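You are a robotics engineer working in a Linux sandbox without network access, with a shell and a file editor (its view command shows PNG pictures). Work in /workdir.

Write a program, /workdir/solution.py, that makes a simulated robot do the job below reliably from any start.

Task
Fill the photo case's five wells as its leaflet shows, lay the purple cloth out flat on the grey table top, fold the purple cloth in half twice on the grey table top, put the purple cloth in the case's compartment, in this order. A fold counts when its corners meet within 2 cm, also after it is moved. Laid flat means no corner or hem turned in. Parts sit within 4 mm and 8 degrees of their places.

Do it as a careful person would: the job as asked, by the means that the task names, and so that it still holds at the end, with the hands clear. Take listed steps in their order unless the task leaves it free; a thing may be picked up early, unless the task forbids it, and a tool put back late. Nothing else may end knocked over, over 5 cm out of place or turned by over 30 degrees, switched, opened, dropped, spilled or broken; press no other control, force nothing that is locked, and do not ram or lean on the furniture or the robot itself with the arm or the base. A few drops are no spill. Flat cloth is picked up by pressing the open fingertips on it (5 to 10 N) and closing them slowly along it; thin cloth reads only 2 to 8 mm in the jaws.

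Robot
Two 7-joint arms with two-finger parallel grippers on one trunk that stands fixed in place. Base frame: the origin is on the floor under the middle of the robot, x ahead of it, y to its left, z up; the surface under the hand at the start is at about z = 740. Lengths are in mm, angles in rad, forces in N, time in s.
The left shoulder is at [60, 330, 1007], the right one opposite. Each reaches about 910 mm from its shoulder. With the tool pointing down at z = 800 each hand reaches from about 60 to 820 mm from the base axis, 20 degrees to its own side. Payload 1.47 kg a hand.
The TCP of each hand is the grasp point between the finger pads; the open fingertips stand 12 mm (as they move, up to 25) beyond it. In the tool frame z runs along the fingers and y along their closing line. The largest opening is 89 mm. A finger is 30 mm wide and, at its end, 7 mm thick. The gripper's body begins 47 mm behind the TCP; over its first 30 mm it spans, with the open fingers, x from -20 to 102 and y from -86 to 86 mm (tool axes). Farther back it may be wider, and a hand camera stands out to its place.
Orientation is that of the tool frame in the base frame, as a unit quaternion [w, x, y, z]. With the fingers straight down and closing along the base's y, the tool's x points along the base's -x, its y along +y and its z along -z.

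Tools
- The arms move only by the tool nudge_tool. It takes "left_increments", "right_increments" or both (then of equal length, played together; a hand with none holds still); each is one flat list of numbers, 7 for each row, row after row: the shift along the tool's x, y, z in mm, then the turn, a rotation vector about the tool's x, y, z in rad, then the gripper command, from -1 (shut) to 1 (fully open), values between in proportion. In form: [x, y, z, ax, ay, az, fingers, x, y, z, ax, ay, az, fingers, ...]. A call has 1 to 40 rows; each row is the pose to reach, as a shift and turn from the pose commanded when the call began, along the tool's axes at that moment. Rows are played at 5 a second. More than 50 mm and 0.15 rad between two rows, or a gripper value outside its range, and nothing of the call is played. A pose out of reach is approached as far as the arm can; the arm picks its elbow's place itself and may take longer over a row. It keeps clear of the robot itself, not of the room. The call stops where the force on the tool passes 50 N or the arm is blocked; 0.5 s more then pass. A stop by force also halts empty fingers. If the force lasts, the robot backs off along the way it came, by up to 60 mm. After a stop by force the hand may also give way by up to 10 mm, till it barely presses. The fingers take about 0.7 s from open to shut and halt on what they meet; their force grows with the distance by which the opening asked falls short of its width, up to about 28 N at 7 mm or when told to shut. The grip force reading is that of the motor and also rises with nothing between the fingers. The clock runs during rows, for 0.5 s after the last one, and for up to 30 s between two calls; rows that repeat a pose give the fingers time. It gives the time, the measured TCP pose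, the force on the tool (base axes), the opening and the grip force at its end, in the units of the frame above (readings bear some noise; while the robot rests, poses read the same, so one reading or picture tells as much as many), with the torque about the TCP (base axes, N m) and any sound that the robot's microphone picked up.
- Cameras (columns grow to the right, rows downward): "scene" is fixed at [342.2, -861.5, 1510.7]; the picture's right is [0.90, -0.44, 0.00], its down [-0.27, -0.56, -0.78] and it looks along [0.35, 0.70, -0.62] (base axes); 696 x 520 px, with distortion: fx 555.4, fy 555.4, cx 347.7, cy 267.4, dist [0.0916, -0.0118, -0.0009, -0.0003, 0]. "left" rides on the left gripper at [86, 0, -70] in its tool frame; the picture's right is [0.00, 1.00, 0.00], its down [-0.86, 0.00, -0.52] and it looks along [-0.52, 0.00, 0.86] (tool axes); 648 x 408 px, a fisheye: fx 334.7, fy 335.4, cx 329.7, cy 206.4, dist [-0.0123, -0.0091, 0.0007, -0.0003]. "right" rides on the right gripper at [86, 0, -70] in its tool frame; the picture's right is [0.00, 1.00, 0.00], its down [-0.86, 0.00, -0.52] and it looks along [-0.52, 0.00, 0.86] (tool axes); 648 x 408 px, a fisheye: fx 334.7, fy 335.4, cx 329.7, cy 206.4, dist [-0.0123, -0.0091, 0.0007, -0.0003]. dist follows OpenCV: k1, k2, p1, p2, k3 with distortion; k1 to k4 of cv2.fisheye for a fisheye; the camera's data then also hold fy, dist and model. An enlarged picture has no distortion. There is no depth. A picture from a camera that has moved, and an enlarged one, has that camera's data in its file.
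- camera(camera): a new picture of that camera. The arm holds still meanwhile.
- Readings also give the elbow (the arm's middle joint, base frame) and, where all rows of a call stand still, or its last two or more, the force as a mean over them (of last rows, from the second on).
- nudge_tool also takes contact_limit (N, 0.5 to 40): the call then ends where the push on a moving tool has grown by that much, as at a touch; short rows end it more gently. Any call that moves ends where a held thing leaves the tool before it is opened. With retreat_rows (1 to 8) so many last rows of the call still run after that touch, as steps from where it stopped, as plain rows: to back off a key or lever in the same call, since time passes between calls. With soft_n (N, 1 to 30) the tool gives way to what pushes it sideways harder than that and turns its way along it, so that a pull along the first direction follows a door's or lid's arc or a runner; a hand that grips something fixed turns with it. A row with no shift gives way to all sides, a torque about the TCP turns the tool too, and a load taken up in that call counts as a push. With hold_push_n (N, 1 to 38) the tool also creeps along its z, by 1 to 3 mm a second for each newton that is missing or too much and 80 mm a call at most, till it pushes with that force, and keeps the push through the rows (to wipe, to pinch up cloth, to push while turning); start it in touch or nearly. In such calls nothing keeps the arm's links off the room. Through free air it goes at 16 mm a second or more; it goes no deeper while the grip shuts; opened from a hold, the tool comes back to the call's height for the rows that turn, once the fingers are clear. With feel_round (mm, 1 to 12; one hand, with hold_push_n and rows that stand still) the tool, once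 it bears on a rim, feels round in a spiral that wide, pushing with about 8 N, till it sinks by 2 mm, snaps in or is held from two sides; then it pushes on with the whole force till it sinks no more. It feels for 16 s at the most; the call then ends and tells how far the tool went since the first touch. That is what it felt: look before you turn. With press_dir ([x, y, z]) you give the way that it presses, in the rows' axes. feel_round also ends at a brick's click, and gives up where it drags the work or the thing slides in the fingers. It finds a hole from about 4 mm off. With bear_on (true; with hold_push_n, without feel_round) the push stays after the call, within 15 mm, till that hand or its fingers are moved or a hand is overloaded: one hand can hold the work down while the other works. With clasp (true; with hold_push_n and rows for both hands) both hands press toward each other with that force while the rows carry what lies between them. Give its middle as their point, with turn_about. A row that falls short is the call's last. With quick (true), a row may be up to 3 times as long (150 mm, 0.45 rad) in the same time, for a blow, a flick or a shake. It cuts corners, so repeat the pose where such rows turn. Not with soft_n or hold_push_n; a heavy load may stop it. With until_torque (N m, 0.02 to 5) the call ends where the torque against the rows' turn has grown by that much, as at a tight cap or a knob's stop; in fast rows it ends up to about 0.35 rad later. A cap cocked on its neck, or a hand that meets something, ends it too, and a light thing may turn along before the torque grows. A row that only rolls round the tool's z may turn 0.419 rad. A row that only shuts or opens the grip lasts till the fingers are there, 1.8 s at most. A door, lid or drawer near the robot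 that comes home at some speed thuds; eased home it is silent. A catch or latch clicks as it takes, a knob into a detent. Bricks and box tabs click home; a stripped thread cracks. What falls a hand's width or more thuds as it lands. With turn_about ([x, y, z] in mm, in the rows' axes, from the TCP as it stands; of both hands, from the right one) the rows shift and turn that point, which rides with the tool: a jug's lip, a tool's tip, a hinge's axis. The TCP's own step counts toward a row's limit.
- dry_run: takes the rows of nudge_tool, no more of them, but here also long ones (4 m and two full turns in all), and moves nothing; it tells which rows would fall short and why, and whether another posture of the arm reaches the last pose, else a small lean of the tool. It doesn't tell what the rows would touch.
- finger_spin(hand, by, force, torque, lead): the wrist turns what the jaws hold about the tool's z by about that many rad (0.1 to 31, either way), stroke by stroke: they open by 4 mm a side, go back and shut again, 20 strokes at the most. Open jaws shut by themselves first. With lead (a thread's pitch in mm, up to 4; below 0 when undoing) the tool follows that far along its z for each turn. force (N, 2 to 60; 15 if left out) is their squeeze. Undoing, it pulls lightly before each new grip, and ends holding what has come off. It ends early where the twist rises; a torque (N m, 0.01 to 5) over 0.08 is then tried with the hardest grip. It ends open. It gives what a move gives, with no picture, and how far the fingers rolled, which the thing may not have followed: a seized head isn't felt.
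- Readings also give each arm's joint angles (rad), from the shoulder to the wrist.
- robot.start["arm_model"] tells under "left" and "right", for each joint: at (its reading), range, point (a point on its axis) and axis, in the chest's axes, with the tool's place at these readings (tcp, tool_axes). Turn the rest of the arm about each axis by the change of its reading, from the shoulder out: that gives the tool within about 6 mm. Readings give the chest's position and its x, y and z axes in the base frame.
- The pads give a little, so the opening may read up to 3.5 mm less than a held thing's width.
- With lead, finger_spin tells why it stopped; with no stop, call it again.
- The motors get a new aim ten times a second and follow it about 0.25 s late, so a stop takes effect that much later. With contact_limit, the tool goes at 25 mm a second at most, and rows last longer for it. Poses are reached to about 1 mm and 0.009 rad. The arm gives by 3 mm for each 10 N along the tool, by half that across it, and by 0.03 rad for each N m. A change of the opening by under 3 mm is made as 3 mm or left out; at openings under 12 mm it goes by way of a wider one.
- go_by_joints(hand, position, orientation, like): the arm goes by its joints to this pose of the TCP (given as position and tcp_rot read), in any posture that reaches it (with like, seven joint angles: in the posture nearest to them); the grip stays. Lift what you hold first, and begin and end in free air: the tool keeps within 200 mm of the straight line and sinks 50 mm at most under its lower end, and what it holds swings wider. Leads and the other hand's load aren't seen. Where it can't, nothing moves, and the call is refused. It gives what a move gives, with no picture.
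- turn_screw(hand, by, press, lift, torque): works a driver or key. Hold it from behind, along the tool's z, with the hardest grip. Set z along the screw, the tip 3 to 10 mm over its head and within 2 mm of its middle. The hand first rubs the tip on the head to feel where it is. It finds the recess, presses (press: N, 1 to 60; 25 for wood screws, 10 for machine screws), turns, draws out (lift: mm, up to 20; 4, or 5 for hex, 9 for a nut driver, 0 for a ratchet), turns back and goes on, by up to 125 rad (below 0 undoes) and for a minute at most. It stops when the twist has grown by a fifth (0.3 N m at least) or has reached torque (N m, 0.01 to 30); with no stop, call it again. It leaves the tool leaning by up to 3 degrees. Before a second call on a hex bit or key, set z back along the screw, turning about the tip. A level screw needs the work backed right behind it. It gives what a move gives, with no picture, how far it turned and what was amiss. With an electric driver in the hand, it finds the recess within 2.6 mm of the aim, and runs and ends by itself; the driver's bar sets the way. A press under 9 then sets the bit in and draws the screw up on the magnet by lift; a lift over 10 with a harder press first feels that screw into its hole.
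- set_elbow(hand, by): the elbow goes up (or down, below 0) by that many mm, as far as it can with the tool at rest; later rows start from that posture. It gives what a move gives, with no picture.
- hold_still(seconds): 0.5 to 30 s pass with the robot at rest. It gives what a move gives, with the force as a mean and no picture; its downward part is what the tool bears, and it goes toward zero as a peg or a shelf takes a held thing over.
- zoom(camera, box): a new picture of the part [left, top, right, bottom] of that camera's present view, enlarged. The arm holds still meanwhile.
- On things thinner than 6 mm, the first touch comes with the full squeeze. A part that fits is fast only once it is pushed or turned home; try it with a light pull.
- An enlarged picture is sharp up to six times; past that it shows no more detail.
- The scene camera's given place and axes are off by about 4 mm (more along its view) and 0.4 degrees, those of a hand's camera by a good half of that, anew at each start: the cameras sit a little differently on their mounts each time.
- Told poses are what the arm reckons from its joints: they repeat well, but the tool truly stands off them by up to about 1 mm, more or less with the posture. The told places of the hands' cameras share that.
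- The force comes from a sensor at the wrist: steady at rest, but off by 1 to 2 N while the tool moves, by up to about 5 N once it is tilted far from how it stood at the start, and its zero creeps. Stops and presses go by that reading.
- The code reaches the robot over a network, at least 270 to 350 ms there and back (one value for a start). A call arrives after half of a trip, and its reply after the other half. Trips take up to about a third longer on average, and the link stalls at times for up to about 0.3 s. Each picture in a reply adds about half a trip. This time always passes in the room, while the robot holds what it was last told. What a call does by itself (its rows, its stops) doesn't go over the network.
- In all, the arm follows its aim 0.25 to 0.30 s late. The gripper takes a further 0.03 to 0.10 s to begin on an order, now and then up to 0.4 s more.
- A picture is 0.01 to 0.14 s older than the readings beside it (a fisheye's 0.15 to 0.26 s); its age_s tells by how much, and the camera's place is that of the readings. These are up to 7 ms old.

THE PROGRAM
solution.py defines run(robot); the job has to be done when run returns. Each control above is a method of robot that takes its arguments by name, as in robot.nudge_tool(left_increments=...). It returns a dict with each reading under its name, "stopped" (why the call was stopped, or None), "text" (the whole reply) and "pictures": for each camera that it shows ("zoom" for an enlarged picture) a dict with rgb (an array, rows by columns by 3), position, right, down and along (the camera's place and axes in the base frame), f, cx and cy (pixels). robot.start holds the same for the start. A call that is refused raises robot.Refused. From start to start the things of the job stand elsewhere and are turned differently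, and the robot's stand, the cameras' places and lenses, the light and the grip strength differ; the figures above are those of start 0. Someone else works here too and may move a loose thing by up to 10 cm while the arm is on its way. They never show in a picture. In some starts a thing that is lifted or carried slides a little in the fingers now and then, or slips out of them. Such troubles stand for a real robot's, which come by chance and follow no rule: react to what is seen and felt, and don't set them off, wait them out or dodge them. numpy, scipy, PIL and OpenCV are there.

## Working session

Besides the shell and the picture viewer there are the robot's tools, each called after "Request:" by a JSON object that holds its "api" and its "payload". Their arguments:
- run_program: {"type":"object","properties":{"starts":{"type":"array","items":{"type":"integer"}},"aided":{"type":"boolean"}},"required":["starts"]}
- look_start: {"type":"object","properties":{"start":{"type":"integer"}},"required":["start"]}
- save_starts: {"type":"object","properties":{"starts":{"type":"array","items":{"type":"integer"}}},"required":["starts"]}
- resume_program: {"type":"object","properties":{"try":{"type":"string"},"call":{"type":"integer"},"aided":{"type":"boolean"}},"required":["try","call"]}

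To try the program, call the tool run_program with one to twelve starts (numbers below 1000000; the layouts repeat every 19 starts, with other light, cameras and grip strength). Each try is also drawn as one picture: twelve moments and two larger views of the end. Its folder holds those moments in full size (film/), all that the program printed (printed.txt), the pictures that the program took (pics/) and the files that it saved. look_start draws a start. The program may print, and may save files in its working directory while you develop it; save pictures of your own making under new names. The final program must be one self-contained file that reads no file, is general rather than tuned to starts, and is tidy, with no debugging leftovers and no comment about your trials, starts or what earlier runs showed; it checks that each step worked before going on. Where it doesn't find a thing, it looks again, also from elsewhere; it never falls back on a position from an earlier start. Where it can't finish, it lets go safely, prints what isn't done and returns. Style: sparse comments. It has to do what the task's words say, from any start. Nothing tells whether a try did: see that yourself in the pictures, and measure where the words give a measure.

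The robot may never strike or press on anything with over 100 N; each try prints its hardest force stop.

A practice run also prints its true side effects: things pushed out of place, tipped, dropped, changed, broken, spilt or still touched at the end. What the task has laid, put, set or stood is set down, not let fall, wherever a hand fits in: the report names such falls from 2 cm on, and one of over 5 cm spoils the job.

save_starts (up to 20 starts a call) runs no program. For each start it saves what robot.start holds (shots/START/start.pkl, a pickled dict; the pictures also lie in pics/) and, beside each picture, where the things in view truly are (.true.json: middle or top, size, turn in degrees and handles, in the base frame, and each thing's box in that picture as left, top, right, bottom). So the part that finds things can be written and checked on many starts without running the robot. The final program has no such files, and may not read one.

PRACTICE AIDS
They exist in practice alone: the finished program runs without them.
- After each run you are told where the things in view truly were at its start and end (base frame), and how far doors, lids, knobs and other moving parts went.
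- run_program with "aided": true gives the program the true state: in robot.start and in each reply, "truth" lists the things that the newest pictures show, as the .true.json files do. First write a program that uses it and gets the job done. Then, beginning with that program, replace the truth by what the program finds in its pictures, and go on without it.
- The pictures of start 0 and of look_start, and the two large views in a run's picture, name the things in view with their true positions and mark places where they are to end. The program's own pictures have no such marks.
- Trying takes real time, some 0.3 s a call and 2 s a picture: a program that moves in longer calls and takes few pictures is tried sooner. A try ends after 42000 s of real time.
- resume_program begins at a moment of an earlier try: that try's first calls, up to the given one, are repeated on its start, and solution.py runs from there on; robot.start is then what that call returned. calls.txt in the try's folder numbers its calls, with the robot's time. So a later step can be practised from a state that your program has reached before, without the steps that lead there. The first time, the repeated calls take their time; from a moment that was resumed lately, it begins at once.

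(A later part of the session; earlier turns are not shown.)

Request:
{"api": "run_program", "payload": {"starts": [176,177,178,179,180,181,182,183,184,185,186,187], "aided": true}}

```text
start 176: the program ran to its end; ended at 372 s after 198 calls; force stops 0; side effects: none; picture: runs/066_start176/film.png
truly, at the start (base frame, mm): orange photo case middle [382.0, -108.0, 753.0], turned 10.0 degrees; puck light middle [524.0, -384.0, 765.0], turned -105.0 degrees; macro lens middle [278.0, -398.0, 768.0], turned -89.0 degrees; ball head middle [353.0, -347.0, 777.0], turned 7.0 degrees; putty pot middle [453.0, -371.0, 767.0], turned -89.0 degrees; lens spray middle [396.0, -372.0, 780.0], turned -89.0 degrees; purple cloth middle [376.0, 159.0, 761.0], its own corners [[392.0, 261.0, 741.0], [427.0, 128.0, 741.0], [279.0, 91.0, 769.0], [278.0, 98.0, 741.0]], 24% lying open; grey table top top [599.0, -10.0, 740.0], turned 90.0 degrees; case's compartment top [372.0, -53.0, 745.0], turned 10.0 degrees; narrow plywood board middle [409.0, -372.0, 744.0], turned -89.0 degrees; photo kit leaflet middle [811.0, -215.0, 873.0], turned -98.0 degrees; cross coupler middle [545.0, -535.0, 753.0], turned -45.0 degrees; nylon spacer middle [640.0, -530.0, 758.0], turned -90.0 degrees; nylon spacer middle [640.0, -560.0, 758.0], turned -90.0 degrees; roller post middle [715.0, -508.0, 760.0], turned -90.0 degrees; pin rack middle [640.0, -575.0, 747.0], turned -90.0 degrees
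truly, at the end (base frame, mm): orange photo case middle [383.0, -109.0, 753.0], turned 11.0 degrees; puck light middle [337.0, -226.0, 769.0], turned -75.0 degrees; macro lens middle [293.0, -305.0, 759.0], turned -135.0 degrees; ball head middle [353.0, -347.0, 777.0], turned 7.0 degrees; putty pot middle [453.0, -371.0, 767.0], turned -89.0 degrees; lens spray middle [396.0, -372.0, 780.0], turned -89.0 degrees; purple cloth middle [376.0, 159.0, 761.0], its own corners [[392.0, 261.0, 741.0], [427.0, 128.0, 741.0], [280.0, 91.0, 769.0], [278.0, 98.0, 741.0]], 24% lying open; grey table top top [599.0, -10.0, 740.0], turned 90.0 degrees; case's compartment top [373.0, -54.0, 745.0], turned 11.0 degrees; narrow plywood board middle [409.0, -372.0, 744.0], turned -89.0 degrees; cross coupler middle [545.0, -535.0, 753.0], turned -45.0 degrees; teal gear motor middle [545.0, -636.0, 758.0], turned -90.0 degrees; nylon spacer middle [640.0, -530.0, 758.0], turned -90.0 degrees; nylon spacer middle [640.0, -560.0, 758.0], turned -90.0 degrees; brass thumb nut middle [640.0, -590.0, 754.0], turned -90.0 degrees; pin rack middle [640.0, -575.0, 747.0], turned -90.0 degrees
Stopped: the macro lens was not found. Not done: fill the wells, lay the cloth flat, fold the cloth, fold the cloth again, put the cloth in the compartment.

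start 177: the program ran to its end; ended at 864 s after 408 calls; force stops 0; side effects: none; picture: runs/066_start177/film.png
truly, at the start (base frame, mm): orange photo case middle [514.0, -195.0, 753.0], turned -104.0 degrees; puck light middle [578.0, -427.0, 765.0], turned -96.0 degrees; macro lens middle [331.0, -426.0, 768.0], turned -14.0 degrees; ball head middle [394.0, -436.0, 777.0], turned -147.0 degrees; putty pot middle [505.0, -419.0, 767.0], turned -96.0 degrees; lens spray middle [450.0, -428.0, 780.0], turned 75.0 degrees; purple cloth middle [400.0, 36.0, 761.0], its own corners [[368.0, 158.0, 741.0], [453.0, 47.0, 741.0], [312.0, -51.0, 745.0], [341.0, -30.0, 741.0]], 25% lying open; grey table top top [649.0, -60.0, 740.0], turned 90.0 degrees; case's compartment top [569.0, -209.0, 745.0], turned -104.0 degrees; narrow plywood board middle [461.0, -414.0, 744.0], turned -96.0 degrees
truly, at the end (base frame, mm): orange photo case middle [513.0, -195.0, 753.0], turned -104.0 degrees; puck light middle [424.0, -103.0, 768.0], turned -36.0 degrees; macro lens middle [384.0, -164.0, 771.0], turned -25.0 degrees; ball head middle [437.0, -185.0, 780.0], turned -102.0 degrees; putty pot middle [366.0, -230.0, 770.0], turned -67.0 degrees; lens spray middle [422.0, -244.0, 783.0], turned 97.0 degrees; purple cloth middle [567.0, -197.0, 747.0], its own corners [[665.0, -134.0, 748.0], [662.0, -133.0, 749.0], [663.0, -138.0, 749.0], [661.0, -133.0, 746.0]], 26% lying open; grey table top top [649.0, -60.0, 740.0], turned 90.0 degrees; case's compartment top [567.0, -208.0, 745.0], turned -104.0 degrees; narrow plywood board middle [461.0, -414.0, 744.0], turned -96.0 degrees; cross coupler middle [595.0, -585.0, 753.0], turned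 -45.0 degrees; teal gear motor middle [595.0, -686.0, 758.0], turned -90.0 degrees; nylon spacer middle [690.0, -580.0, 758.0], turned -90.0 degrees
Stopped: the macro lens was not found. Not done: fill the wells.

start 178: the program ran to its end; ended at 769 s after 309 calls; force stops 0; side effects: none; picture: runs/066_start178/film.png
truly, at the start (base frame, mm): orange photo case middle [445.0, -109.0, 753.0], turned -45.0 degrees; puck light middle [519.0, -400.0, 765.0], turned 2.0 degrees; macro lens middle [275.0, -394.0, 768.0], turned 136.0 degrees; ball head middle [337.0, -375.0, 777.0], turned -90.0 degrees; putty pot middle [438.0, -408.0, 767.0], turned 1.0 degrees; lens spray middle [410.0, -364.0, 780.0], turned -70.0 degrees; purple cloth middle [377.0, 144.0, 759.0], its own corners [[387.0, 256.0, 741.0], [435.0, 139.0, 741.0], [269.0, 68.0, 741.0], [364.0, 52.0, 782.0]], 23% lying open; grey table top top [599.0, -10.0, 740.0], turned 90.0 degrees; case's compartment top [485.0, -70.0, 745.0], turned -45.0 degrees; narrow plywood board middle [405.0, -375.0, 744.0], turned -90.0 degrees
truly, at the end (base frame, mm): orange photo case middle [445.0, -109.0, 753.0], turned -45.0 degrees; puck light middle [321.0, -137.0, 768.0], turned 47.0 degrees; macro lens middle [351.0, -203.0, 771.0], turned -180.0 degrees; ball head middle [398.0, -168.0, 780.0], turned -75.0 degrees; putty pot middle [400.0, -254.0, 770.0], turned 31.0 degrees; lens spray middle [442.0, -212.0, 783.0], turned -56.0 degrees; purple cloth middle [481.0, -71.0, 747.0], its own corners [[483.0, 43.0, 751.0], [480.0, 43.0, 747.0], [481.0, 47.0, 750.0], [479.0, 44.0, 750.0]], 27% lying open; grey table top top [599.0, -10.0, 740.0], turned 90.0 degrees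; case's compartment top [485.0, -70.0, 745.0], turned -45.0 degrees; narrow plywood board middle [405.0, -375.0, 744.0], turned -90.0 degrees; cross coupler middle [545.0, -535.0, 753.0], turned -45.0 degrees; teal gear motor middle [545.0, -636.0, 758.0], turned -90.0 degrees; nylon spacer middle [640.0, -530.0, 758.0], turned -90.0 degrees; nylon spacer middle [640.0, -560.0, 758.0], turned -90.0 degrees; brass thumb nut middle [640.0, -590.0, 754.0], turned -90.0 degrees; pin rack middle [640.0, -575.0, 747.0], turned -90.0 degrees
Done: the wells are filled and the cloth lies folded in the compartment.

start 179: the program ran to its end; ended at 666 s after 291 calls; force stops 0; side effects: none; picture: runs/066_start179/film.png
truly, at the start (base frame, mm): orange photo case middle [563.0, -163.0, 753.0], turned 89.0 degrees; puck light middle [625.0, -403.0, 765.0], turned -148.0 degrees; macro lens middle [373.0, -375.0, 768.0], turned -90.0 degrees; ball head middle [455.0, -292.0, 766.0], turned -69.0 degrees; putty pot middle [549.0, -375.0, 767.0], turned -90.0 degrees; lens spray middle [597.0, -299.0, 762.0], turned -177.0 degrees; purple cloth middle [420.0, 127.0, 758.0], its own corners [[447.0, 248.0, 741.0], [481.0, 125.0, 741.0], [297.0, 87.0, 760.0], [389.0, 33.0, 790.0]], 24% lying open; grey table top top [699.0, -10.0, 740.0], turned 90.0 degrees; case's compartment top [507.0, -162.0, 745.0], turned 89.0 degrees; narrow plywood board middle [505.0, -375.0, 744.0], turned -90.0 degrees
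truly, at the end (base frame, mm): orange photo case middle [563.0, -164.0, 753.0], turned 90.0 degrees; puck light middle [671.0, -233.0, 768.0], turned -118.0 degrees; macro lens middle [698.0, -165.0, 771.0], turned -138.0 degrees; ball head middle [640.0, -157.0, 780.0], turned -86.0 degrees; putty pot middle [700.0, -95.0, 770.0], turned -44.0 degrees; lens spray middle [640.0, -96.0, 783.0], turned -163.0 degrees; purple cloth middle [510.0, -161.0, 747.0], its own corners [[586.0, -82.0, 746.0], [588.0, -77.0, 747.0], [594.0, -76.0, 748.0], [591.0, -84.0, 749.0]], 26% lying open; grey table top top [699.0, -10.0, 740.0], turned 90.0 degrees; case's compartment top [507.0, -164.0, 745.0], turned 90.0 degrees; narrow plywood board middle [505.0, -375.0, 744.0], turned -90.0 degrees; cross coupler middle [645.0, -535.0, 753.0], turned -45.0 degrees; teal gear motor middle [645.0, -636.0, 758.0], turned -90.0 degrees
Done: the wells are filled and the cloth lies folded in the compartment.

start 180: the program ran to its end; ended at 1184 s after 464 calls; force stops 0; side effects: none; picture: runs/066_start180/film.png
truly, at the start (base frame, mm): orange photo case middle [425.0, -301.0, 753.0], turned -75.0 degrees; puck light middle [523.0, -525.0, 765.0], turned -90.0 degrees; macro lens middle [279.0, -502.0, 768.0], turned -112.0 degrees; ball head middle [337.0, -525.0, 777.0], turned -90.0 degrees; putty pot middle [449.0, -525.0, 767.0], turned -90.0 degrees; lens spray middle [352.0, -456.0, 751.0], turned 137.0 degrees; purple cloth middle [388.0, 1.0, 760.0], its own corners [[395.0, 116.0, 741.0], [452.0, -10.0, 741.0], [312.0, -42.0, 741.0], [317.0, -38.0, 741.0]], 23% lying open; grey table top top [599.0, -160.0, 740.0], turned 90.0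 degrees; case's compartment top [479.0, -286.0, 745.0], turned -75.0 degrees; narrow plywood board middle [405.0, -525.0, 744.0], turned -90.0 degrees; cross coupler middle [545.0, -685.0, 753.0], turned -45.0 degrees; teal gear motor middle [545.0, -786.0, 758.0], turned -90.0 degrees
truly, at the end (base frame, mm): orange photo case middle [425.0, -298.0, 753.0], turned -75.0 degrees; puck light middle [303.0, -259.0, 768.0], turned -60.0 degrees; macro lens middle [296.0, -331.0, 771.0], turned -67.0 degrees; ball head middle [354.0, -325.0, 780.0], turned -60.0 degrees; putty pot middle [312.0, -400.0, 770.0], turned -90.0 degrees; lens spray middle [369.0, -385.0, 783.0], turned -113.0 degrees; purple cloth middle [470.0, -273.0, 747.0], its own corners [[369.0, -213.0, 746.0], [374.0, -213.0, 746.0], [370.0, -215.0, 752.0], [374.0, -211.0, 748.0]], 27% lying open; grey table top top [599.0, -160.0, 740.0], turned 90.0 degrees; case's compartment top [479.0, -284.0, 745.0], turned -75.0 degrees; narrow plywood board middle [405.0, -525.0, 744.0], turned -90.0 degrees; cross coupler middle [545.0, -685.0, 753.0], turned -45.0 degrees
Done: the wells are filled and the cloth lies folded in the compartment.

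start 181: the program ran to its end; ended at 772 s after 328 calls; force stops 0; side effects: none; picture: runs/066_start181/film.png
truly, at the start (base frame, mm): orange photo case middle [591.0, -153.0, 753.0], turned 4.0 degrees; puck light middle [573.0, -442.0, 765.0], turned -121.0 degrees; macro lens middle [329.0, -397.0, 768.0], turned -96.0 degrees; ball head middle [392.0, -403.0, 777.0], turned -96.0 degrees; putty pot middle [504.0, -414.0, 767.0], turned -96.0 degrees; lens spray middle [447.0, -409.0, 780.0], turned -96.0 degrees; purple cloth middle [421.0, -7.0, 762.0], its own corners [[401.0, 100.0, 741.0], [488.0, 17.0, 741.0], [364.0, -54.0, 741.0], [450.0, -75.0, 767.0]], 20% lying open; grey table top top [649.0, -60.0, 740.0], turned 90.0 degrees; case's compartment top [588.0, -97.0, 745.0], turned 4.0 degrees; narrow plywood board middle [460.0, -410.0, 744.0], turned -96.0 degrees
truly, at the end (base frame, mm): orange photo case middle [591.0, -153.0, 753.0], turned 4.0 degrees; puck light middle [530.0, -265.0, 768.0], turned -106.0 degrees; macro lens middle [600.0, -286.0, 771.0], turned -86.0 degrees; ball head middle [605.0, -229.0, 780.0], turned -110.0 degrees; putty pot middle [670.0, -283.0, 770.0], turned -89.0 degrees; lens spray middle [666.0, -225.0, 783.0], turned -81.0 degrees; purple cloth middle [595.0, -91.0, 747.0], its own corners [[681.0, -10.0, 748.0], [677.0, -26.0, 749.0], [676.0, -14.0, 746.0], [677.0, -13.0, 747.0]], 25% lying open; grey table top top [649.0, -60.0, 740.0], turned 90.0 degrees; case's compartment top [588.0, -97.0, 745.0], turned 4.0 degrees; narrow plywood board middle [460.0, -410.0, 744.0], turned -96.0 degrees; cross coupler middle [595.0, -585.0, 753.0], turned -45.0 degrees;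 teal gear motor middle [595.0, -686.0, 758.0], turned -90.0 degrees; nylon spacer middle [690.0, -580.0, 758.0], turned -90.0 degrees
Done: the wells are filled and the cloth lies folded in the compartment.

start 182: the program ran to its end; ended at 873 s after 359 calls; force stops 0; side effects: none; picture: runs/066_start182/film.png
truly, at the start (base frame, mm): orange photo case middle [492.0, -174.0, 753.0], turned -68.0 degrees; puck light middle [579.0, -443.0, 765.0], turned -8.0 degrees; macro lens middle [327.0, -437.0, 768.0], turned -85.0 degrees; ball head middle [391.0, -431.0, 777.0], turned -85.0 degrees; putty pot middle [503.0, -420.0, 767.0], turned -85.0 degrees; lens spray middle [449.0, -354.0, 751.0], turned -175.0 degrees; purple cloth middle [435.0, 158.0, 758.0], its own corners [[469.0, 264.0, 741.0], [489.0, 133.0, 741.0], [365.0, 131.0, 757.0], [344.0, 148.0, 741.0]], 25% lying open; grey table top top [649.0, -60.0, 740.0], turned 90.0 degrees; case's compartment top [544.0, -153.0, 745.0], turned -68.0 degrees; narrow plywood board middle [459.0, -425.0, 744.0], turned -85.0 degrees
truly, at the end (base frame, mm): orange photo case middle [493.0, -175.0, 753.0], turned -68.0 degrees; puck light middle [367.0, -152.0, 768.0], turned 53.0 degrees; macro lens middle [369.0, -224.0, 771.0], turned -69.0 degrees; ball head middle [426.0, -210.0, 780.0], turned -55.0 degrees; putty pot middle [394.0, -291.0, 770.0], turned -55.0 degrees; lens spray middle [448.0, -269.0, 783.0], turned -92.0 degrees; purple cloth middle [538.0, -153.0, 747.0], its own corners [[582.0, -49.0, 751.0], [578.0, -48.0, 746.0], [579.0, -46.0, 747.0], [573.0, -44.0, 755.0]], 27% lying open; grey table top top [649.0, -60.0, 740.0], turned 90.0 degrees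; case's compartment top [544.0, -154.0, 745.0], turned -68.0 degrees; narrow plywood board middle [459.0, -425.0, 744.0], turned -85.0 degrees; cross coupler middle [595.0, -585.0, 753.0], turned -45.0 degrees; teal gear motor middle [595.0, -686.0, 758.0], turned -90.0 degrees; nylon spacer middle [690.0, -580.0, 758.0], turned -90.0 degrees
truly, parts that move: brown pizza box lid flap turns from 90 (shut) to 0 (open) degrees: 0 at the start, 0 to 0 on the way, 0 at the end
Done: the wells are filled and the cloth lies folded in the compartment.

start 183: the program ran to its end; ended at 839 s after 365 calls; force stops 0; side effects: none; picture: runs/066_start183/film.png
truly, at the start (base frame, mm): orange photo case middle [577.0, -225.0, 753.0], turned -87.0 degrees; puck light middle [574.0, -439.0, 765.0], turned -93.0 degrees; macro lens middle [325.0, -426.0, 768.0], turned -93.0 degrees; ball head middle [392.0, -359.0, 754.0], turned 61.0 degrees; putty pot middle [511.0, -459.0, 767.0], turned -149.0 degrees; lens spray middle [453.0, -441.0, 780.0], turned 13.0 degrees; purple cloth middle [387.0, 87.0, 759.0], its own corners [[386.0, 209.0, 741.0], [445.0, 94.0, 741.0], [340.0, 42.0, 763.0], [365.0, -2.0, 762.0]], 22% lying open; grey table top top [649.0, -60.0, 740.0], turned 90.0 degrees; case's compartment top [633.0, -222.0, 745.0], turned -87.0 degrees; narrow plywood board middle [456.0, -433.0, 744.0], turned -93.0 degrees; cross coupler middle [595.0, -585.0, 753.0], turned -45.0 degrees
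truly, at the end (base frame, mm): orange photo case middle [593.0, -225.0, 753.0], turned -87.0 degrees; puck light middle [482.0, -162.0, 768.0], turned -48.0 degrees; macro lens middle [458.0, -232.0, 771.0], turned -64.0 degrees; ball head middle [518.0, -235.0, 780.0], turned 151.0 degrees; putty pot middle [462.0, -301.0, 770.0], turned -134.0 degrees; lens spray middle [520.0, -298.0, 783.0], turned 30.0 degrees; purple cloth middle [649.0, -218.0, 747.0], its own corners [[569.0, -137.0, 746.0], [573.0, -135.0, 746.0], [566.0, -139.0, 748.0], [568.0, -136.0, 747.0]], 26% lying open; grey table top top [649.0, -60.0, 740.0], turned 90.0 degrees; case's compartment top [649.0, -222.0, 745.0], turned -87.0 degrees; narrow plywood board middle [456.0, -433.0, 744.0], turned -93.0 degrees; cross coupler middle [595.0, -585.0, 753.0], turned -45.0 degrees; teal gear motor middle [595.0, -686.0, 758.0], turned -90.0 degrees; nylon spacer middle [690.0, -580.0, 758.0], turned -90.0 degrees
Done: the wells are filled and the cloth lies folded in the compartment.

start 184: the program ran to its end; ended at 847 s after 340 calls; force stops 0; side effects: none; picture: runs/066_start184/film.png
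truly, at the start (base frame, mm): orange photo case middle [437.0, -180.0, 753.0], turned -95.0 degrees; puck light middle [522.0, -393.0, 765.0], turned -111.0 degrees; macro lens middle [273.0, -375.0, 768.0], turned -90.0 degrees; ball head middle [337.0, -375.0, 777.0], turned -90.0 degrees; putty pot middle [448.0, -403.0, 767.0], turned -139.0 degrees; lens spray middle [362.0, -307.0, 762.0], turned -140.0 degrees; purple cloth middle [389.0, 92.0, 757.0], its own corners [[389.0, 211.0, 741.0], [443.0, 95.0, 741.0], [311.0, -6.0, 789.0], [334.0, 15.0, 753.0]], 22% lying open; grey table top top [599.0, -10.0, 740.0], turned 90.0 degrees; case's compartment top [493.0, -184.0, 745.0], turned -95.0 degrees; narrow plywood board middle [405.0, -375.0, 744.0], turned -90.0 degrees; cross coupler middle [545.0, -535.0, 753.0], turned -45.0 degrees
truly, at the end (base frame, mm): orange photo case middle [437.0, -179.0, 753.0], turned -95.0 degrees; puck light middle [334.0, -102.0, 768.0], turned -51.0 degrees; macro lens middle [303.0, -169.0, 771.0], turned -29.0 degrees; ball head middle [361.0, -180.0, 780.0], turned -61.0 degrees; putty pot middle [296.0, -238.0, 770.0], turned -110.0 degrees; lens spray middle [355.0, -242.0, 783.0], turned -96.0 degrees; purple cloth middle [490.0, -178.0, 747.0], its own corners [[578.0, -98.0, 747.0], [573.0, -101.0, 748.0], [573.0, -106.0, 749.0], [572.0, -99.0, 746.0]], 26% lying open; grey table top top [599.0, -10.0, 740.0], turned 90.0 degrees; case's compartment top [493.0, -184.0, 745.0], turned -95.0 degrees; narrow plywood board middle [405.0, -375.0, 744.0], turned -90.0 degrees; cross coupler middle [545.0, -535.0, 753.0], turned -45.0 degrees; teal gear motor middle [545.0, -636.0, 758.0], turned -90.0 degrees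; nylon spacer middle [640.0, -530.0, 758.0], turned -90.0 degrees; nylon spacer middle [640.0, -560.0, 758.0], turned -90.0 degrees; brass thumb nut middle [640.0, -590.0, 754.0], turned -90.0 degrees; pin rack middle [640.0, -575.0, 747.0], turned -90.0 degrees
Done: the wells are filled and the cloth lies folded in the compartment.

start 185: the program ran to its end; ended at 832 s after 339 calls; force stops 0; side effects: none; picture: runs/066_start185/film.png
truly, at the start (base frame, mm): orange photo case middle [416.0, -238.0, 753.0], turned -91.0 degrees; puck light middle [525.0, -450.0, 765.0], turned -90.0 degrees; macro lens middle [273.0, -425.0, 768.0], turned -90.0 degrees; ball head middle [337.0, -425.0, 777.0], turned -90.0 degrees; putty pot middle [462.0, -397.0, 767.0], turned 8.0 degrees; lens spray middle [392.0, -425.0, 780.0], turned -90.0 degrees; purple cloth middle [358.0, 99.0, 761.0], its own corners [[374.0, 207.0, 741.0], [427.0, 87.0, 741.0], [259.0, -32.0, 764.0], [297.0, 83.0, 741.0]], 22% lying open; grey table top top [599.0, -60.0, 740.0], turned 90.0 degrees; case's compartment top [472.0, -239.0, 745.0], turned -91.0 degrees; narrow plywood board middle [405.0, -425.0, 744.0], turned -90.0 degrees; cross coupler middle [545.0, -585.0, 753.0], turned -45.0 degrees; nylon spacer middle [640.0, -580.0, 758.0], turned -90.0 degrees; nylon spacer middle [640.0, -610.0, 758.0], turned -90.0 degrees; roller post middle [715.0, -558.0, 760.0], turned -90.0 degrees; pin rack middle [640.0, -625.0, 747.0], turned -90.0 degrees; brass thumb nut middle [640.0, -640.0, 754.0], turned -90.0 degrees
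truly, at the end (base frame, mm): orange photo case middle [417.0, -238.0, 753.0], turned -91.0 degrees; puck light middle [309.0, -169.0, 768.0], turned -60.0 degrees; macro lens middle [283.0, -236.0, 771.0], turned -30.0 degrees; ball head middle [342.0, -244.0, 780.0], turned -75.0 degrees; putty pot middle [281.0, -305.0, 770.0], turned -37.0 degrees; lens spray middle [340.0, -306.0, 783.0], turned -90.0 degrees; purple cloth middle [475.0, -234.0, 747.0], its own corners [[555.0, -151.0, 746.0], [556.0, -149.0, 747.0], [557.0, -150.0, 752.0], [557.0, -159.0, 752.0]], 27% lying open; grey table top top [599.0, -60.0, 740.0], turned 90.0 degrees; case's compartment top [473.0, -239.0, 745.0], turned -91.0 degrees; narrow plywood board middle [405.0, -425.0, 744.0], turned -90.0 degrees; cross coupler middle [545.0, -585.0, 753.0], turned -45.0 degrees; nylon spacer middle [640.0, -580.0, 758.0], turned -90.0 degrees; teal gear motor middle [545.0, -686.0, 758.0], turned -90.0 degrees; nylon spacer middle [640.0, -610.0, 758.0], turned -90.0 degrees; brass thumb nut middle [640.0, -640.0, 754.0], turned -90.0 degrees; pin rack middle [640.0, -625.0, 747.0], turned -90.0 degrees
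Done: the wells are filled and the cloth lies folded in the compartment.

start 186: the program ran to its end; ended at 910 s after 350 calls; force stops 0; side effects: none; picture: runs/066_start186/film.png
truly, at the start (base frame, mm): orange photo case middle [464.0, -128.0, 753.0], turned 73.0 degrees; puck light middle [508.0, -393.0, 765.0], turned 83.0 degrees; macro lens middle [275.0, -355.0, 768.0], turned -94.0 degrees; ball head middle [339.0, -359.0, 777.0], turned -94.0 degrees; putty pot middle [435.0, -331.0, 767.0], turned 94.0 degrees; lens spray middle [400.0, -385.0, 780.0], turned -83.0 degrees; purple cloth middle [334.0, 171.0, 757.0], its own corners [[360.0, 288.0, 741.0], [392.0, 157.0, 740.0], [214.0, 107.0, 767.0], [235.0, 119.0, 741.0]], 27% lying open; grey table top top [599.0, -10.0, 740.0], turned 90.0 degrees; case's compartment top [411.0, -112.0, 745.0], turned 73.0 degrees; narrow plywood board middle [406.0, -364.0, 744.0], turned -94.0 degrees
truly, at the end (base frame, mm): orange photo case middle [465.0, -128.0, 753.0], turned 73.0 degrees; puck light middle [548.0, -225.0, 768.0], turned 98.0 degrees; macro lens middle [593.0, -168.0, 771.0], turned -64.0 degrees; ball head middle [539.0, -142.0, 780.0], turned -4.0 degrees; putty pot middle [616.0, -100.0, 770.0], turned 125.0 degrees; lens spray middle [559.0, -83.0, 783.0], turned -37.0 degrees; purple cloth middle [415.0, -101.0, 748.0], its own corners [[515.0, -47.0, 750.0], [510.0, -44.0, 746.0], [515.0, -44.0, 746.0], [514.0, -43.0, 751.0]], 26% lying open; grey table top top [599.0, -10.0, 740.0], turned 90.0 degrees; case's compartment top [411.0, -112.0, 745.0], turned 73.0 degrees; narrow plywood board middle [406.0, -364.0, 744.0], turned -94.0 degrees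; cross coupler middle [545.0, -535.0, 753.0], turned -45.0 degrees; teal gear motor middle [545.0, -636.0, 758.0], turned -90.0 degrees; nylon spacer middle [640.0, -530.0, 758.0], turned -90.0 degrees; nylon spacer middle [640.0, -560.0, 758.0], turned -90.0 degrees; brass thumb nut middle [640.0, -590.0, 754.0], turned -90.0 degrees; pin rack middle [640.0, -575.0, 747.0], turned -90.0 degrees
Done: the wells are filled and the cloth lies folded in the compartment.

start 187: the program ran to its end; ended at 866 s after 330 calls; force stops 0; side effects: none; picture: runs/066_start187/film.png
truly, at the start (base frame, mm): orange photo case middle [555.0, -127.0, 753.0], turned -6.0 degrees; puck light middle [572.0, -394.0, 765.0], turned -95.0 degrees; macro lens middle [323.0, -372.0, 768.0], turned -95.0 degrees; ball head middle [379.0, -342.0, 777.0], turned -60.0 degrees; putty pot middle [498.0, -388.0, 767.0], turned -95.0 degrees; lens spray middle [432.0, -392.0, 780.0], turned -73.0 degrees; purple cloth middle [402.0, 188.0, 758.0], its own corners [[429.0, 295.0, 741.0], [469.0, 169.0, 742.0], [283.0, 91.0, 741.0], [383.0, 119.0, 768.0]], 21% lying open; grey table top top [649.0, -10.0, 740.0], turned 90.0 degrees; case's compartment top [561.0, -72.0, 745.0], turned -6.0 degrees; narrow plywood board middle [455.0, -384.0, 744.0], turned -95.0 degrees
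truly, at the end (base frame, mm): orange photo case middle [555.0, -127.0, 753.0], turned -6.0 degrees; puck light middle [477.0, -228.0, 768.0], turned -65.0 degrees; macro lens middle [541.0, -261.0, 771.0], turned -96.0 degrees; ball head middle [556.0, -203.0, 780.0], turned -32.0 degrees; putty pot middle [611.0, -269.0, 770.0], turned -52.0 degrees; lens spray middle [618.0, -210.0, 783.0], turned -43.0 degrees; purple cloth middle [571.0, -75.0, 747.0], its own corners [[669.0, -9.0, 750.0], [644.0, -23.0, 749.0], [670.0, -13.0, 746.0], [648.0, -24.0, 746.0]], 27% lying open; grey table top top [649.0, -10.0, 740.0], turned 90.0 degrees; case's compartment top [561.0, -72.0, 745.0], turned -6.0 degrees; narrow plywood board middle [455.0, -384.0, 744.0], turned -95.0 degrees; cross coupler middle [595.0, -535.0, 753.0], turned -45.0 degrees; teal gear motor middle [595.0, -636.0, 758.0], turned -90.0 degrees; nylon spacer middle [690.0, -530.0, 758.0], turned -90.0 degrees; nylon spacer middle [690.0, -560.0, 758.0], turned -90.0 degrees
Done: the wells are filled and the cloth lies folded in the compartment.
```

```bash
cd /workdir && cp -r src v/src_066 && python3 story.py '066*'
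```

```text
== runs/066_start176
STOPPED the macro lens was not found
== runs/066_start177
187/7m !slip 25 | 203/12m s0°(303) 85 z0,0,-1,0 463,433 | 220/16m s90°(292) 98 z2,0,0,0 483,469 | 228/16m  98 z2,0,0,0 483,469 | 241/17m d 98 z2,0,0,0 476,488 | 244/17m  98 z2,0,0,0 476,488 | 261/20m F1 50 pairs[2, 3] | 283/27m F22.9[5.0,2.5]274[4.7,2.5] 25 max17 | 294/28m STOW!RE!RE 24 max17 | 313/30m STOWT270 24 max6 | 335/33m STOW 25 max6 | STOPPED the macro lens was not found
== runs/066_start178
120/4m  22 | 137/9m s0°(209) 57 | 153/13m s180°(250) 88 z0,0,0,12 467,324 | 169/16m s0°(279) 97 z-15,-1,17,0 458,465 | 184/19m s180° 102 z0,0,16,0 471,475 | 198/22m s0° 102 z0,0,13,0 472,468 | 214/25m s0° 105 z0,0,7,0 487,482 | 218/25m  105 z0,0,7,0 487,482 | 222/25m d 105 z0,0,7,0 487,482 | 241/29m F1 52 pairs[5, 7] | 261/36m F24.9[4.9,2.3]252[4.3,2.3] 26 max17 | 279/39m STOW[3.2]T270 26 max7 | 300/42m STOW[2.9] 26 max5 | SUCCESS
== runs/066_start179
154/5m  24 | 172/10m s0°!slip(318) 83 | 188/13m s180°(310) 102 z0,0,-1,-1 488,467 | 191/14m  102 z0,0,-1,-1 488,467 | 203/14m d 104 z0,0,-1,-2 488,479 | 206/14m  104 z0,0,-1,-2 488,479 | 225/18m F1 52 pairs[2, 6] | 245/23m F25.8[3.5,2.9]236[3.2,2.6] 26 max16 | 262/25m STOW[2.9]T270 26 max12 | 282/28m STOW[3.2] 26 max10 | SUCCESS
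== runs/066_start180
179/6m  23 | 197/12m s0°(176) 56 | 212/16m s165°(205) 80 | 228/20m s165°(306) 82 | 243/22m s0° 96 z0,0,0,0 483,431 | 257/25m s270° 102 z0,0,0,9 488,469 | 276/29m s0° 102 z0,0,0,0 486,473 | 279/29m  102 z0,0,0,0 486,473 | 294/32m ds165° 101 z0,3,0,6 487,466 | 309/35m s0° 101 z0,0,0,0 487,461 | 323/38m s165° 100 z0,2,0,5 483,469 | 339/41m s0° 102 z0,0,0,0 486,461 | 353/45m s270° 102 z0,0,0,7 490,477 | 365/46m d 103 z0,0,0,9 487,487 | 368/46m  103 z0,0,0,9 487,487 | 386/49m F1 51 pairs[3, 6] | 407/54m F22.9[3.6,2.9]398[3.6,2.9] 26 max20 | 417/55m STOW!RE!RE 25 max20 | 436/58m STOWT270 25 max7 | 455/60m STOW 25 max7 | SUCCESS
== runs/066_start181
156/5m !slip 20 | 175/11m s180°(192) 36 | 196/16m s0°(125) 46 | 213/20m s180°(298) 100 z0,0,0,0 485,461 | 216/20m  100 z0,0,0,0 485,461 | 227/21m d 101 z0,0,0,0 479,483 | 230/21m  101 z0,0,0,0 479,483 | 247/24m F1 51 pairs[5, 6] | 269/29m F22.7[3.6,2.7]260[3.3,2.4] 26 max19 | 286/32m STOW[3.3]T270 25 max9 | 300/32m STOW 25 max9 | 319/35m STOW 25 max17 | SUCCESS
== runs/066_start182
144/5m  25 | 160/10m s0°(200) 66 | 176/13m s180°(207) 83 | 193/17m s0°(288) 85 z0,0,11,2 458,409 | 209/20m s180°(276) 92 z0,0,1,1 455,432 | 225/24m s0°(301) 100 z0,0,1,0 471,465 | 239/27m s180° 100 z0,0,4,0 477,468 | 242/27m  100 z0,0,4,0 477,468 | 246/27m d 100 z0,0,4,0 477,468 | 263/30m F1 52 pairs[4, 11] | 277/32m F22.4 50 max347 | 289/33m  51 | 310/39m F22.9[2.9,2.9]300[2.9,2.9] 26 max29 | 328/42m STOW[3.6]T270 26 max11 | 350/45m STOW[3.1] 26 max11 | SUCCESS
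== runs/066_start183
186/7m  22 | 202/12m s0°(290) 82 | 217/15m s105° 99 z0,0,0,0 485,467 | 220/15m  99 z0,0,0,0 485,467 | 236/16m d 100 z0,0,0,-3 478,489 | 244/16m  100 z0,0,0,-3 478,489 | 262/20m F1 51 pairs[5, 7] | 275/22m F22.3 48 max347 | 287/23m  50 | 308/29m F26.7[3.1,2.7]299[3.1,2.7] 25 max21 | 325/32m STOW[3.1]T0 25 max8 | 348/35m STOW[3.1] 26 max8 | SUCCESS
== runs/066_start184
149/5m  22 | 166/11m s345°(210) 55 | 183/15m s105°(270) 83 | 202/19m s105°!slip 98 z0,0,0,-1 481,425 | 223/22m s105°(295) 98 z0,0,0,-4 475,426 | 243/26m s0° 100 z0,0,0,0 475,479 | 252/26m  100 z0,0,0,0 475,479 | 256/26m d 100 z0,0,0,0 475,479 | 271/29m F1 51 pairs[4, 7] | 293/35m F26.0[3.2,2.4]284[3.2,2.4] 25 max22 | 311/38m STOW[3.2]T270 25 max10 | 331/41m STOW[3.2] 26 max10 | SUCCESS
== runs/066_start185
138/4m !slip 22 | 154/10m s0°(161) 44 | 170/14m s165°(151) 67 | 187/17m s0°(311) 89 z0,4,0,0 464,414 | 202/20m s165° 96 z0,0,1,9 475,467 | 220/23m s0° 100 z0,0,0,13 486,472 | 235/26m s165° 99 z0,1,0,5 485,475 | 238/26m  100 z0,1,0,5 485,475 | 251/27m d 98 z0,-2,0,3 473,490 | 254/27m  99 z0,-2,0,3 473,490 | 269/31m F1 50 pairs[2, 5] | 290/35m F22.7[3.3,2.4]281[3.3,2.4] 25 max14 | 308/38m STOW[3.3]T270 25 max9 | 330/41m STOW[3.3] 26 max11 | SUCCESS
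== runs/066_start186
127/4m  27 | 143/9m s345°(205) 62 | 164/14m s165°!RE(208) 70 | 181/18m s345°(223) 81 | 196/21m s165°(311) 98 z0,0,0,0 486,415 | 211/25m s345°(279) 103 z0,0,0,0 487,480 | 214/25m  103 z0,0,0,0 487,480 | 218/25m d 102 z0,0,0,0 487,480 | 234/28m F1 51 pairs[4, 9] | 259/33m F23.3[2.1,1.5]248 48 max346 | 270/34m  50 | 290/41m F23.9[3.9,3.9]281[2.7,3.6] 26 max48 | 303/41m STOW!RE!RE 25 max48 | 322/44m STOWT270 25 max9 | 341/47m STOW 25 max7 | SUCCESS
== runs/066_start187
120/4m  21 | 136/10m s0°(143) 44 | 151/14m s180°(252) 88 z0,0,-2,0 465,365 | 167/18m s180°(261) 98 z0,0,0,0 477,441 | 182/21m s180°(301) 100 z0,0,0,0 481,453 | 198/25m s0°(308) 98 z0,0,0,0 476,445 | 213/29m s0°(278) 101 z0,0,0,0 488,450 | 227/32m s0° 102 z0,0,0,0 489,479 | 231/32m  102 z0,0,0,0 489,479 | 235/32m d 102 z0,0,0,0 489,479 | 254/36m F1 51 pairs[23, 29] | 276/41m F24.8[3.2,4.8]267[3.2,4.8] 26 max31 | 294/43m STOW[3.6]T270 25 max31 | 315/46m STOW[3.2] 26 max29 | SUCCESS
```

```bash
cd /workdir && cat src/parts.py
```

```text
# ---------------------------------------------------------------- filling the wells

CARRY_Z = TABLE_Z + 86
SURE = 0.5


class Packer:
    def __init__(self, robot, room):
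        self.robot, self.room, self.hand = robot, room, robot.right

    # ---- looking

    def inspect(self, kind, guess, reach=30):
        """Fit the part in two close pictures from different sides."""
        robot, hand, views = self.robot, self.hand, []
        ground = CASE_TOP - WELL_DEPTH if norm(guess[:2] - self.room.well(kind)) < 15 else self.room.ground(guess)
        away, first = bearing(guess - hand.shoulder), hand.twist()
        for yaw in (first, first + (70 if first < 180 else -70)):
            robot.travel(hand, *hand.vantage(guess, 200, away + yaw), MAX_OPENING)
            views.append(robot.zoom(hand, guess, reach + 40))
        part = locate_part(views, kind, guess, reach, ground)
        say("  inspect", kind.name, part.centre, part.tilt, part.score * 100, Spy.me.truth.get(kind.name, {}).get("centre"))
        return part if part.score > SURE else None

    def find(self, kind, waiting, first_look):
        room = self.room
        leads = [room.parts[kind]] if kind in room.parts else []
        for attempt in range(first_look, first_look + 6):
            for lead in leads:
                part = self.inspect(kind, lead.centre)
                if part:
                    room.parts[kind] = part
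                    return part
                room.false_leads.append(lead)
            room.look_for_parts(waiting, attempt)
            leads = room.leads(kind)[:2]
        raise GiveUp(f"the {kind.name} was not found")

    def in_hand(self, expected):
        """The held part in the tool's axes as the camera sees it, or None if it is gone."""
        hand, kind = self.hand, expected.kind
        if hand.width < 2 * kind.radius - 9:
            return None
        view = self.robot.zoom(hand, hand.pos + hand.rot @ expected.centre, 48)
        best = None
        for drop, swing in sorted(product((0, 7, 14), (0, -12, 12, -25, 25)), key=lambda slide: slide[0] + abs(slide[1])):
            guess = expected.moved(0, turn([0, 1, 0], swing)).moved(hand.pos - drop * UP, hand.rot)
            part = refine_part([view], guess, (4, 2.5, 1.5, 1), (4, 4, 4, 5, 5))
            best = part if best is None or part.score > best.score else best
            if best.score > 0.6:
                break
        held = best.moved(-hand.rot.T @ hand.pos, hand.rot.T)
        say("  held", held.centre - expected.centre, angle_between(held.axis, expected.axis), held.score * 100)
        return held if held.score > 0.35 else expected

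    def unseated(self, kinds):
        """Those of the kinds that are not seen in their wells, neither in two pictures of all wells nor from close by."""
        room, first = self.room, self.hand.twist()
        views = [room.well_view(yaw) for yaw in (first, first + (90 if first < 180 else -90))]

        def seat(kind):
            return Part(kind, at(room.well(kind), CASE_TOP - WELL_DEPTH + kind.height / 2), UP)

        def is_home(part, play):
            if part is None or part.score < 0.35:
                return False
            offset = part.centre - seat(part.kind).centre
            say("  seated?", part.kind.name, offset, part.tilt, part.score * 100)
            return norm(offset[:2]) < play and abs(offset[2]) < 4 and part.tilt < 2 * play

        missing = [kind for kind in kinds
                   if not is_home(refine_part(views, seat(kind), (6, 4, 2.5, 1.5), (20, 20, 20, 0.3, 0.3), WELL_DEPTH + 2), 5)]
        if missing:
            room.look_for_case()
        room.parts.update({kind: seat(kind) for kind in kinds})
        return [kind for kind in missing if not is_home(self.inspect(kind, seat(kind).centre, 14), 10)]

    # ---- planning

    def pose_for(self, held, foot, yaw):
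        """The tool's pose that holds the part upright on that foot."""
        rot = tool_axes(yaw)
        rot = turn(np.cross(rot @ held.axis, UP), angle_between(rot @ held.axis, UP)) @ rot
        return foot - rot @ held.foot, rot

    def best_pose(self, poses, opening, skip):
        """Of (cost, position, axes), the reachable one with the best mix of cost, clearance and short turn."""
        hand, ranked = self.hand, []
        for cost, position, rot in poses:
            if hand.reaches(position, rot) and hand.reaches(position + 85 * UP, rot):
                room = min(self.room.clearance(hand, position + rise * UP, rot, opening, skip) for rise in (0, 25))
                cost += abs(Posture(hand, position, rot).roll - hand.roll) - 2 * min(room, 12) - 10 * min(room, 1.5)
                ranked.append((cost, position, rot, room))
        return min(ranked, key=lambda pose: pose[0], default=None)

    def plan_grasp(self, part):
        kind, reach = part.kind, tip_length(2 * part.kind.radius)
        seat = at(self.room.well(kind), CASE_TOP - WELL_DEPTH)
        plans = []
        for margin in (18, 9):
            poses = []
            if part.tilt < 12:
                for pitch in (0, -15, -30):
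                    rots = [tool_axes(yaw, pitch) for yaw in range(0, 360, 15)]
                    tips = part.foot + part.axis * (WELL_DEPTH + 3 - pitch / 4)
                    if any(self.hand.reaches(tips - part.foot + seat - reach * rot[:, 2], rot, 0.01) for rot in rots):
                        poses += [(-pitch / 2, tips - reach * rot[:, 2], rot) for rot in rots]
            else:
                for pitch, height, depth in product((44, 33, 22, 11, 0, -11), (21, 26, 31), (0, 3, 6, 9)):
                    rot, slant = tool_axes(bearing(-part.axis), pitch), part.tilt - pitch
                    cost = max(slant - 45, 0) / 3 + 3 * max(slant - 69, 0) + abs(height - kind.height / 2) / 3 - 2.2 * depth
                    poses.append((cost, part.foot + height * part.axis + (depth - reach) * rot[:, 2], rot))
            best = self.best_pose(poses, 2 * kind.radius + margin, kind)
            if best:
                plans.append((*best, 2 * kind.radius + margin))
                if best[3] > 2.5:
                    break
        return min(plans, key=lambda plan: plan[0])[1:] if plans else None

    def free_spots(self):
        room, shoulder = self.room, self.hand.shoulder[:2]
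        spots = lattice(*FIELD, 25).reshape(-1, 2)
        gaps = [-room.table.gap(spots) - 15] + [thing.gap(spots) for thing in (room.case, room.board, room.heap) if thing]
        gaps += [np.linalg.norm(spots - part.centre[:2], axis=1) - 40 for part in room.parts.values()]
        gaps = np.min(gaps + ([room.leaflet.gap(spots) - 40] if room.leaflet else []), axis=0)
        reach = np.linalg.norm(spots - shoulder, axis=1)
        good = (gaps > 32) & (reach > 250) & (reach < 670)
        return spots[good][np.argsort(np.abs(reach - 500)[good] / 8 - np.minimum(gaps[good], 70))]

    # ---- moving

    def pick(self, part):
        """Grip the part and lift it; gives it in the tool's axes, or None."""
        robot, hand, kind = self.robot, self.hand, part.kind
        plan = self.plan_grasp(part)
        if plan is None:
            raise GiveUp(f"the {kind.name} cannot be gripped where it is")
        position, rot, _, opening = plan
        say("  grasp", position, bearing(rot[:, 1]) - 90, angle_between(rot[:, 2], -UP), plan[2], opening)
        del self.room.parts[kind]
        robot.travel(hand, position + UP * (kind.height - 5), rot, opening)
        touched = not robot.move(hand, position, speed=25, contact_limit=5)
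        if norm(hand.pos - position) < 5:
            if touched:
                robot.move(hand, hand.pos + 1.5 * UP, settle=0)
            seen = refine_part([robot.zoom(hand, part.centre, 48)], part, (3, 1.5, 1), (3, 3, 3, 3, 3))
            say("  at grip", seen.centre - part.centre, seen.score * 100)
            if seen.score > 0.3:
                robot.grip([hand], 2 * kind.radius - 10, rows=3, settle=2)
                if abs(hand.width - 2 * kind.radius) < 5:
                    held = part.moved(-hand.rot.T @ hand.pos, hand.rot.T)
                    robot.move(hand, at(hand.pos, hand.pos[2] + CARRY_Z - part.foot[2] + kind.radius * norm(part.axis[:2])), speed=150)
                    return Part(kind, held.centre * [1, 0, 1], held.axis * [1, 0, 1])
                robot.grip([hand], opening)
        robot.move(hand, hand.pos + 70 * UP, speed=150)
        return None

    def let_go(self, kind, back):
        self.robot.grip([self.hand], 2 * kind.radius + 10, rows=3, settle=2)
        self.robot.move(self.hand, self.hand.pos + back, speed=120, settle=0)

    def stand_up(self, held):
        """Set a toppled part on its foot on a free spot of the table."""
        robot, hand, kind = self.robot, self.hand, held.kind
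        best = None
        for spot in self.free_spots()[:40]:
            foot = at(spot, TABLE_Z)
            pose = self.best_pose([(0, *self.pose_for(held, foot + 6 * UP, yaw)) for yaw in range(0, 360, 20)], 2 * kind.radius + 10, kind)
            if pose and (best is None or pose[3] > best[1][3]):
                best = (foot, pose)
                if pose[3] > 7:
                    break
        if best is None:
            raise GiveUp(f"there is no room to stand the {kind.name} up")
        foot, (_, position, rot, _) = best
        say("  stand at", foot, bearing(rot[:, 1]) - 90, angle_between(rot[:, 2], -UP), best[1][3])
        robot.travel(hand, position + 110 * UP, rot, floor=TABLE_Z + 170)
        robot.untangle(hand)
        robot.move(hand, position + 40 * UP, rot, speed=25, contact_limit=8)
        held = self.in_hand(held)
        if held:
            position, rot = self.pose_for(held, foot, hand.yaw())
            robot.move(hand, position + 20 * UP, rot)
            robot.move(hand, position - 6 * UP, speed=15, contact_limit=2.5)
            self.let_go(kind, 25 * UP - 60 * hand.rot[:, 2])
            robot.move(hand, hand.pos + 120 * UP, settle=0)
            self.room.parts[kind] = Part(kind, foot + UP * kind.height / 2, UP)

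    def insert(self, held):
        """Put the held part in its well; False if it was lost on the way."""
        robot, hand, room, kind = self.robot, self.hand, self.room, held.kind
        for _ in range(5):
            seat = at(room.well(kind), CASE_TOP - WELL_DEPTH)
            pose = self.best_pose([(0, *self.pose_for(held, seat + 10 * UP, yaw)) for yaw in range(0, 360, 15)], 2 * kind.radius + 10, kind)
            if pose is None:
                break
            yaw = bearing(pose[2][:, 1]) - 90
            position, rot = self.pose_for(held, at(seat[:2] + (kind.radius - 4) * heading(yaw), CARRY_Z), yaw)
            robot.travel(hand, position, rot, floor=position[2])
            held = self.in_hand(held)
            if held is None:
                return False
            xy = refine_well(robot.zoom(hand, at(seat, CASE_TOP), kind.radius + 18), seat[:2], kind.radius + WELL_PLAY)
            if xy is None:
                room.look_for_case()
                continue
            say("  well", xy - seat[:2])
            room.wells[kind] = room.case.local(xy)
            position, rot = self.pose_for(held, at(xy, seat[2]), yaw)
            robot.move(hand, position + (WELL_DEPTH + 12) * UP, rot, speed=120)
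            robot.move(hand, position - 4 * UP, rot, speed=15, contact_limit=3)
            say("  depth", hand.pos[2] - position[2])
            if hand.width > kind.radius and WELL_DEPTH - 4 < hand.pos[2] - position[2] < WELL_DEPTH + 3:
                robot.grip([hand], hand.opening, settle=3, hold_push_n=6, feel_round=3)
            if hand.width < kind.radius or hand.pos[2] - position[2] < 6:
                self.let_go(kind, 60 * UP)
                return True
            robot.move(hand, hand.pos + 40 * UP, speed=100)
        self.stand_up(held)
        return False

    def pack(self, kind, waiting, first_look):
        for attempt in range(6):
            held = self.pick(self.find(kind, waiting, min(first_look + attempt, 1)))
            if held and angle_between(held.axis, -UP) > 35:
                self.stand_up(held)
            elif held and self.insert(held):
                return
        raise GiveUp(f"the {kind.name} could not be put in its well")

    def fill(self, waiting):
        for count in range(10):
            if not waiting:
                return
            kind, *later = waiting
            self.pack(kind, waiting, count + len(waiting) != len(KINDS))
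            waiting = self.unseated([other for other in KINDS if other not in later]) + later
        raise GiveUp("the parts do not stay in their wells")

    def make_room(self):
        """Slide the case aside a little if the cloth would not fit between it and the table's left edge."""
        robot, hand, room, case = self.robot, self.hand, self.room, self.room.case

        def spare(box):
            return room.table.corners()[:, 1].max() - box.corners()[:, 1].max() - CLOTH_SIDE

        places = [Box(case.centre - [0, shift], case.yaw + swing, *CASE_SIZE) for shift in (10, 25, 40) for swing in range(-20, 21, 5)]
        places = [box for box in places if all(thing.gap(box.outline()).min() > 10 for thing in room.furniture()[1:])]
        pose = self.best_pose([(0, at(case.point([along, 106 * side]), CASE_FLOOR + 5 + tip_length(0)), tool_axes(case.yaw + flip))
                               for along, side, flip in product((-20, 10), (1, -1), (0, 180))], 36, None)
        if spare(case) > 18 or not places or pose is None or pose[3] < 2:
            return
        goal, (_, position, rot, _) = max(places, key=spare), pose
        say("  make room", spare(case), spare(goal), goal.centre, goal.yaw)
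        robot.travel(hand, position + 30 * UP, rot, 36)
        if robot.move(hand, position, speed=25, contact_limit=5):
            robot.grip([hand], 0, rows=4, settle=2)
            robot.move(hand, at(goal.point(case.local(position)), position[2]), turn(UP, goal.yaw - case.yaw) @ rot, speed=20, contact_limit=20)
            robot.grip([hand], 36, rows=2)
        robot.move(hand, hand.pos + 70 * UP, speed=150)
        room.look_for_case()
```

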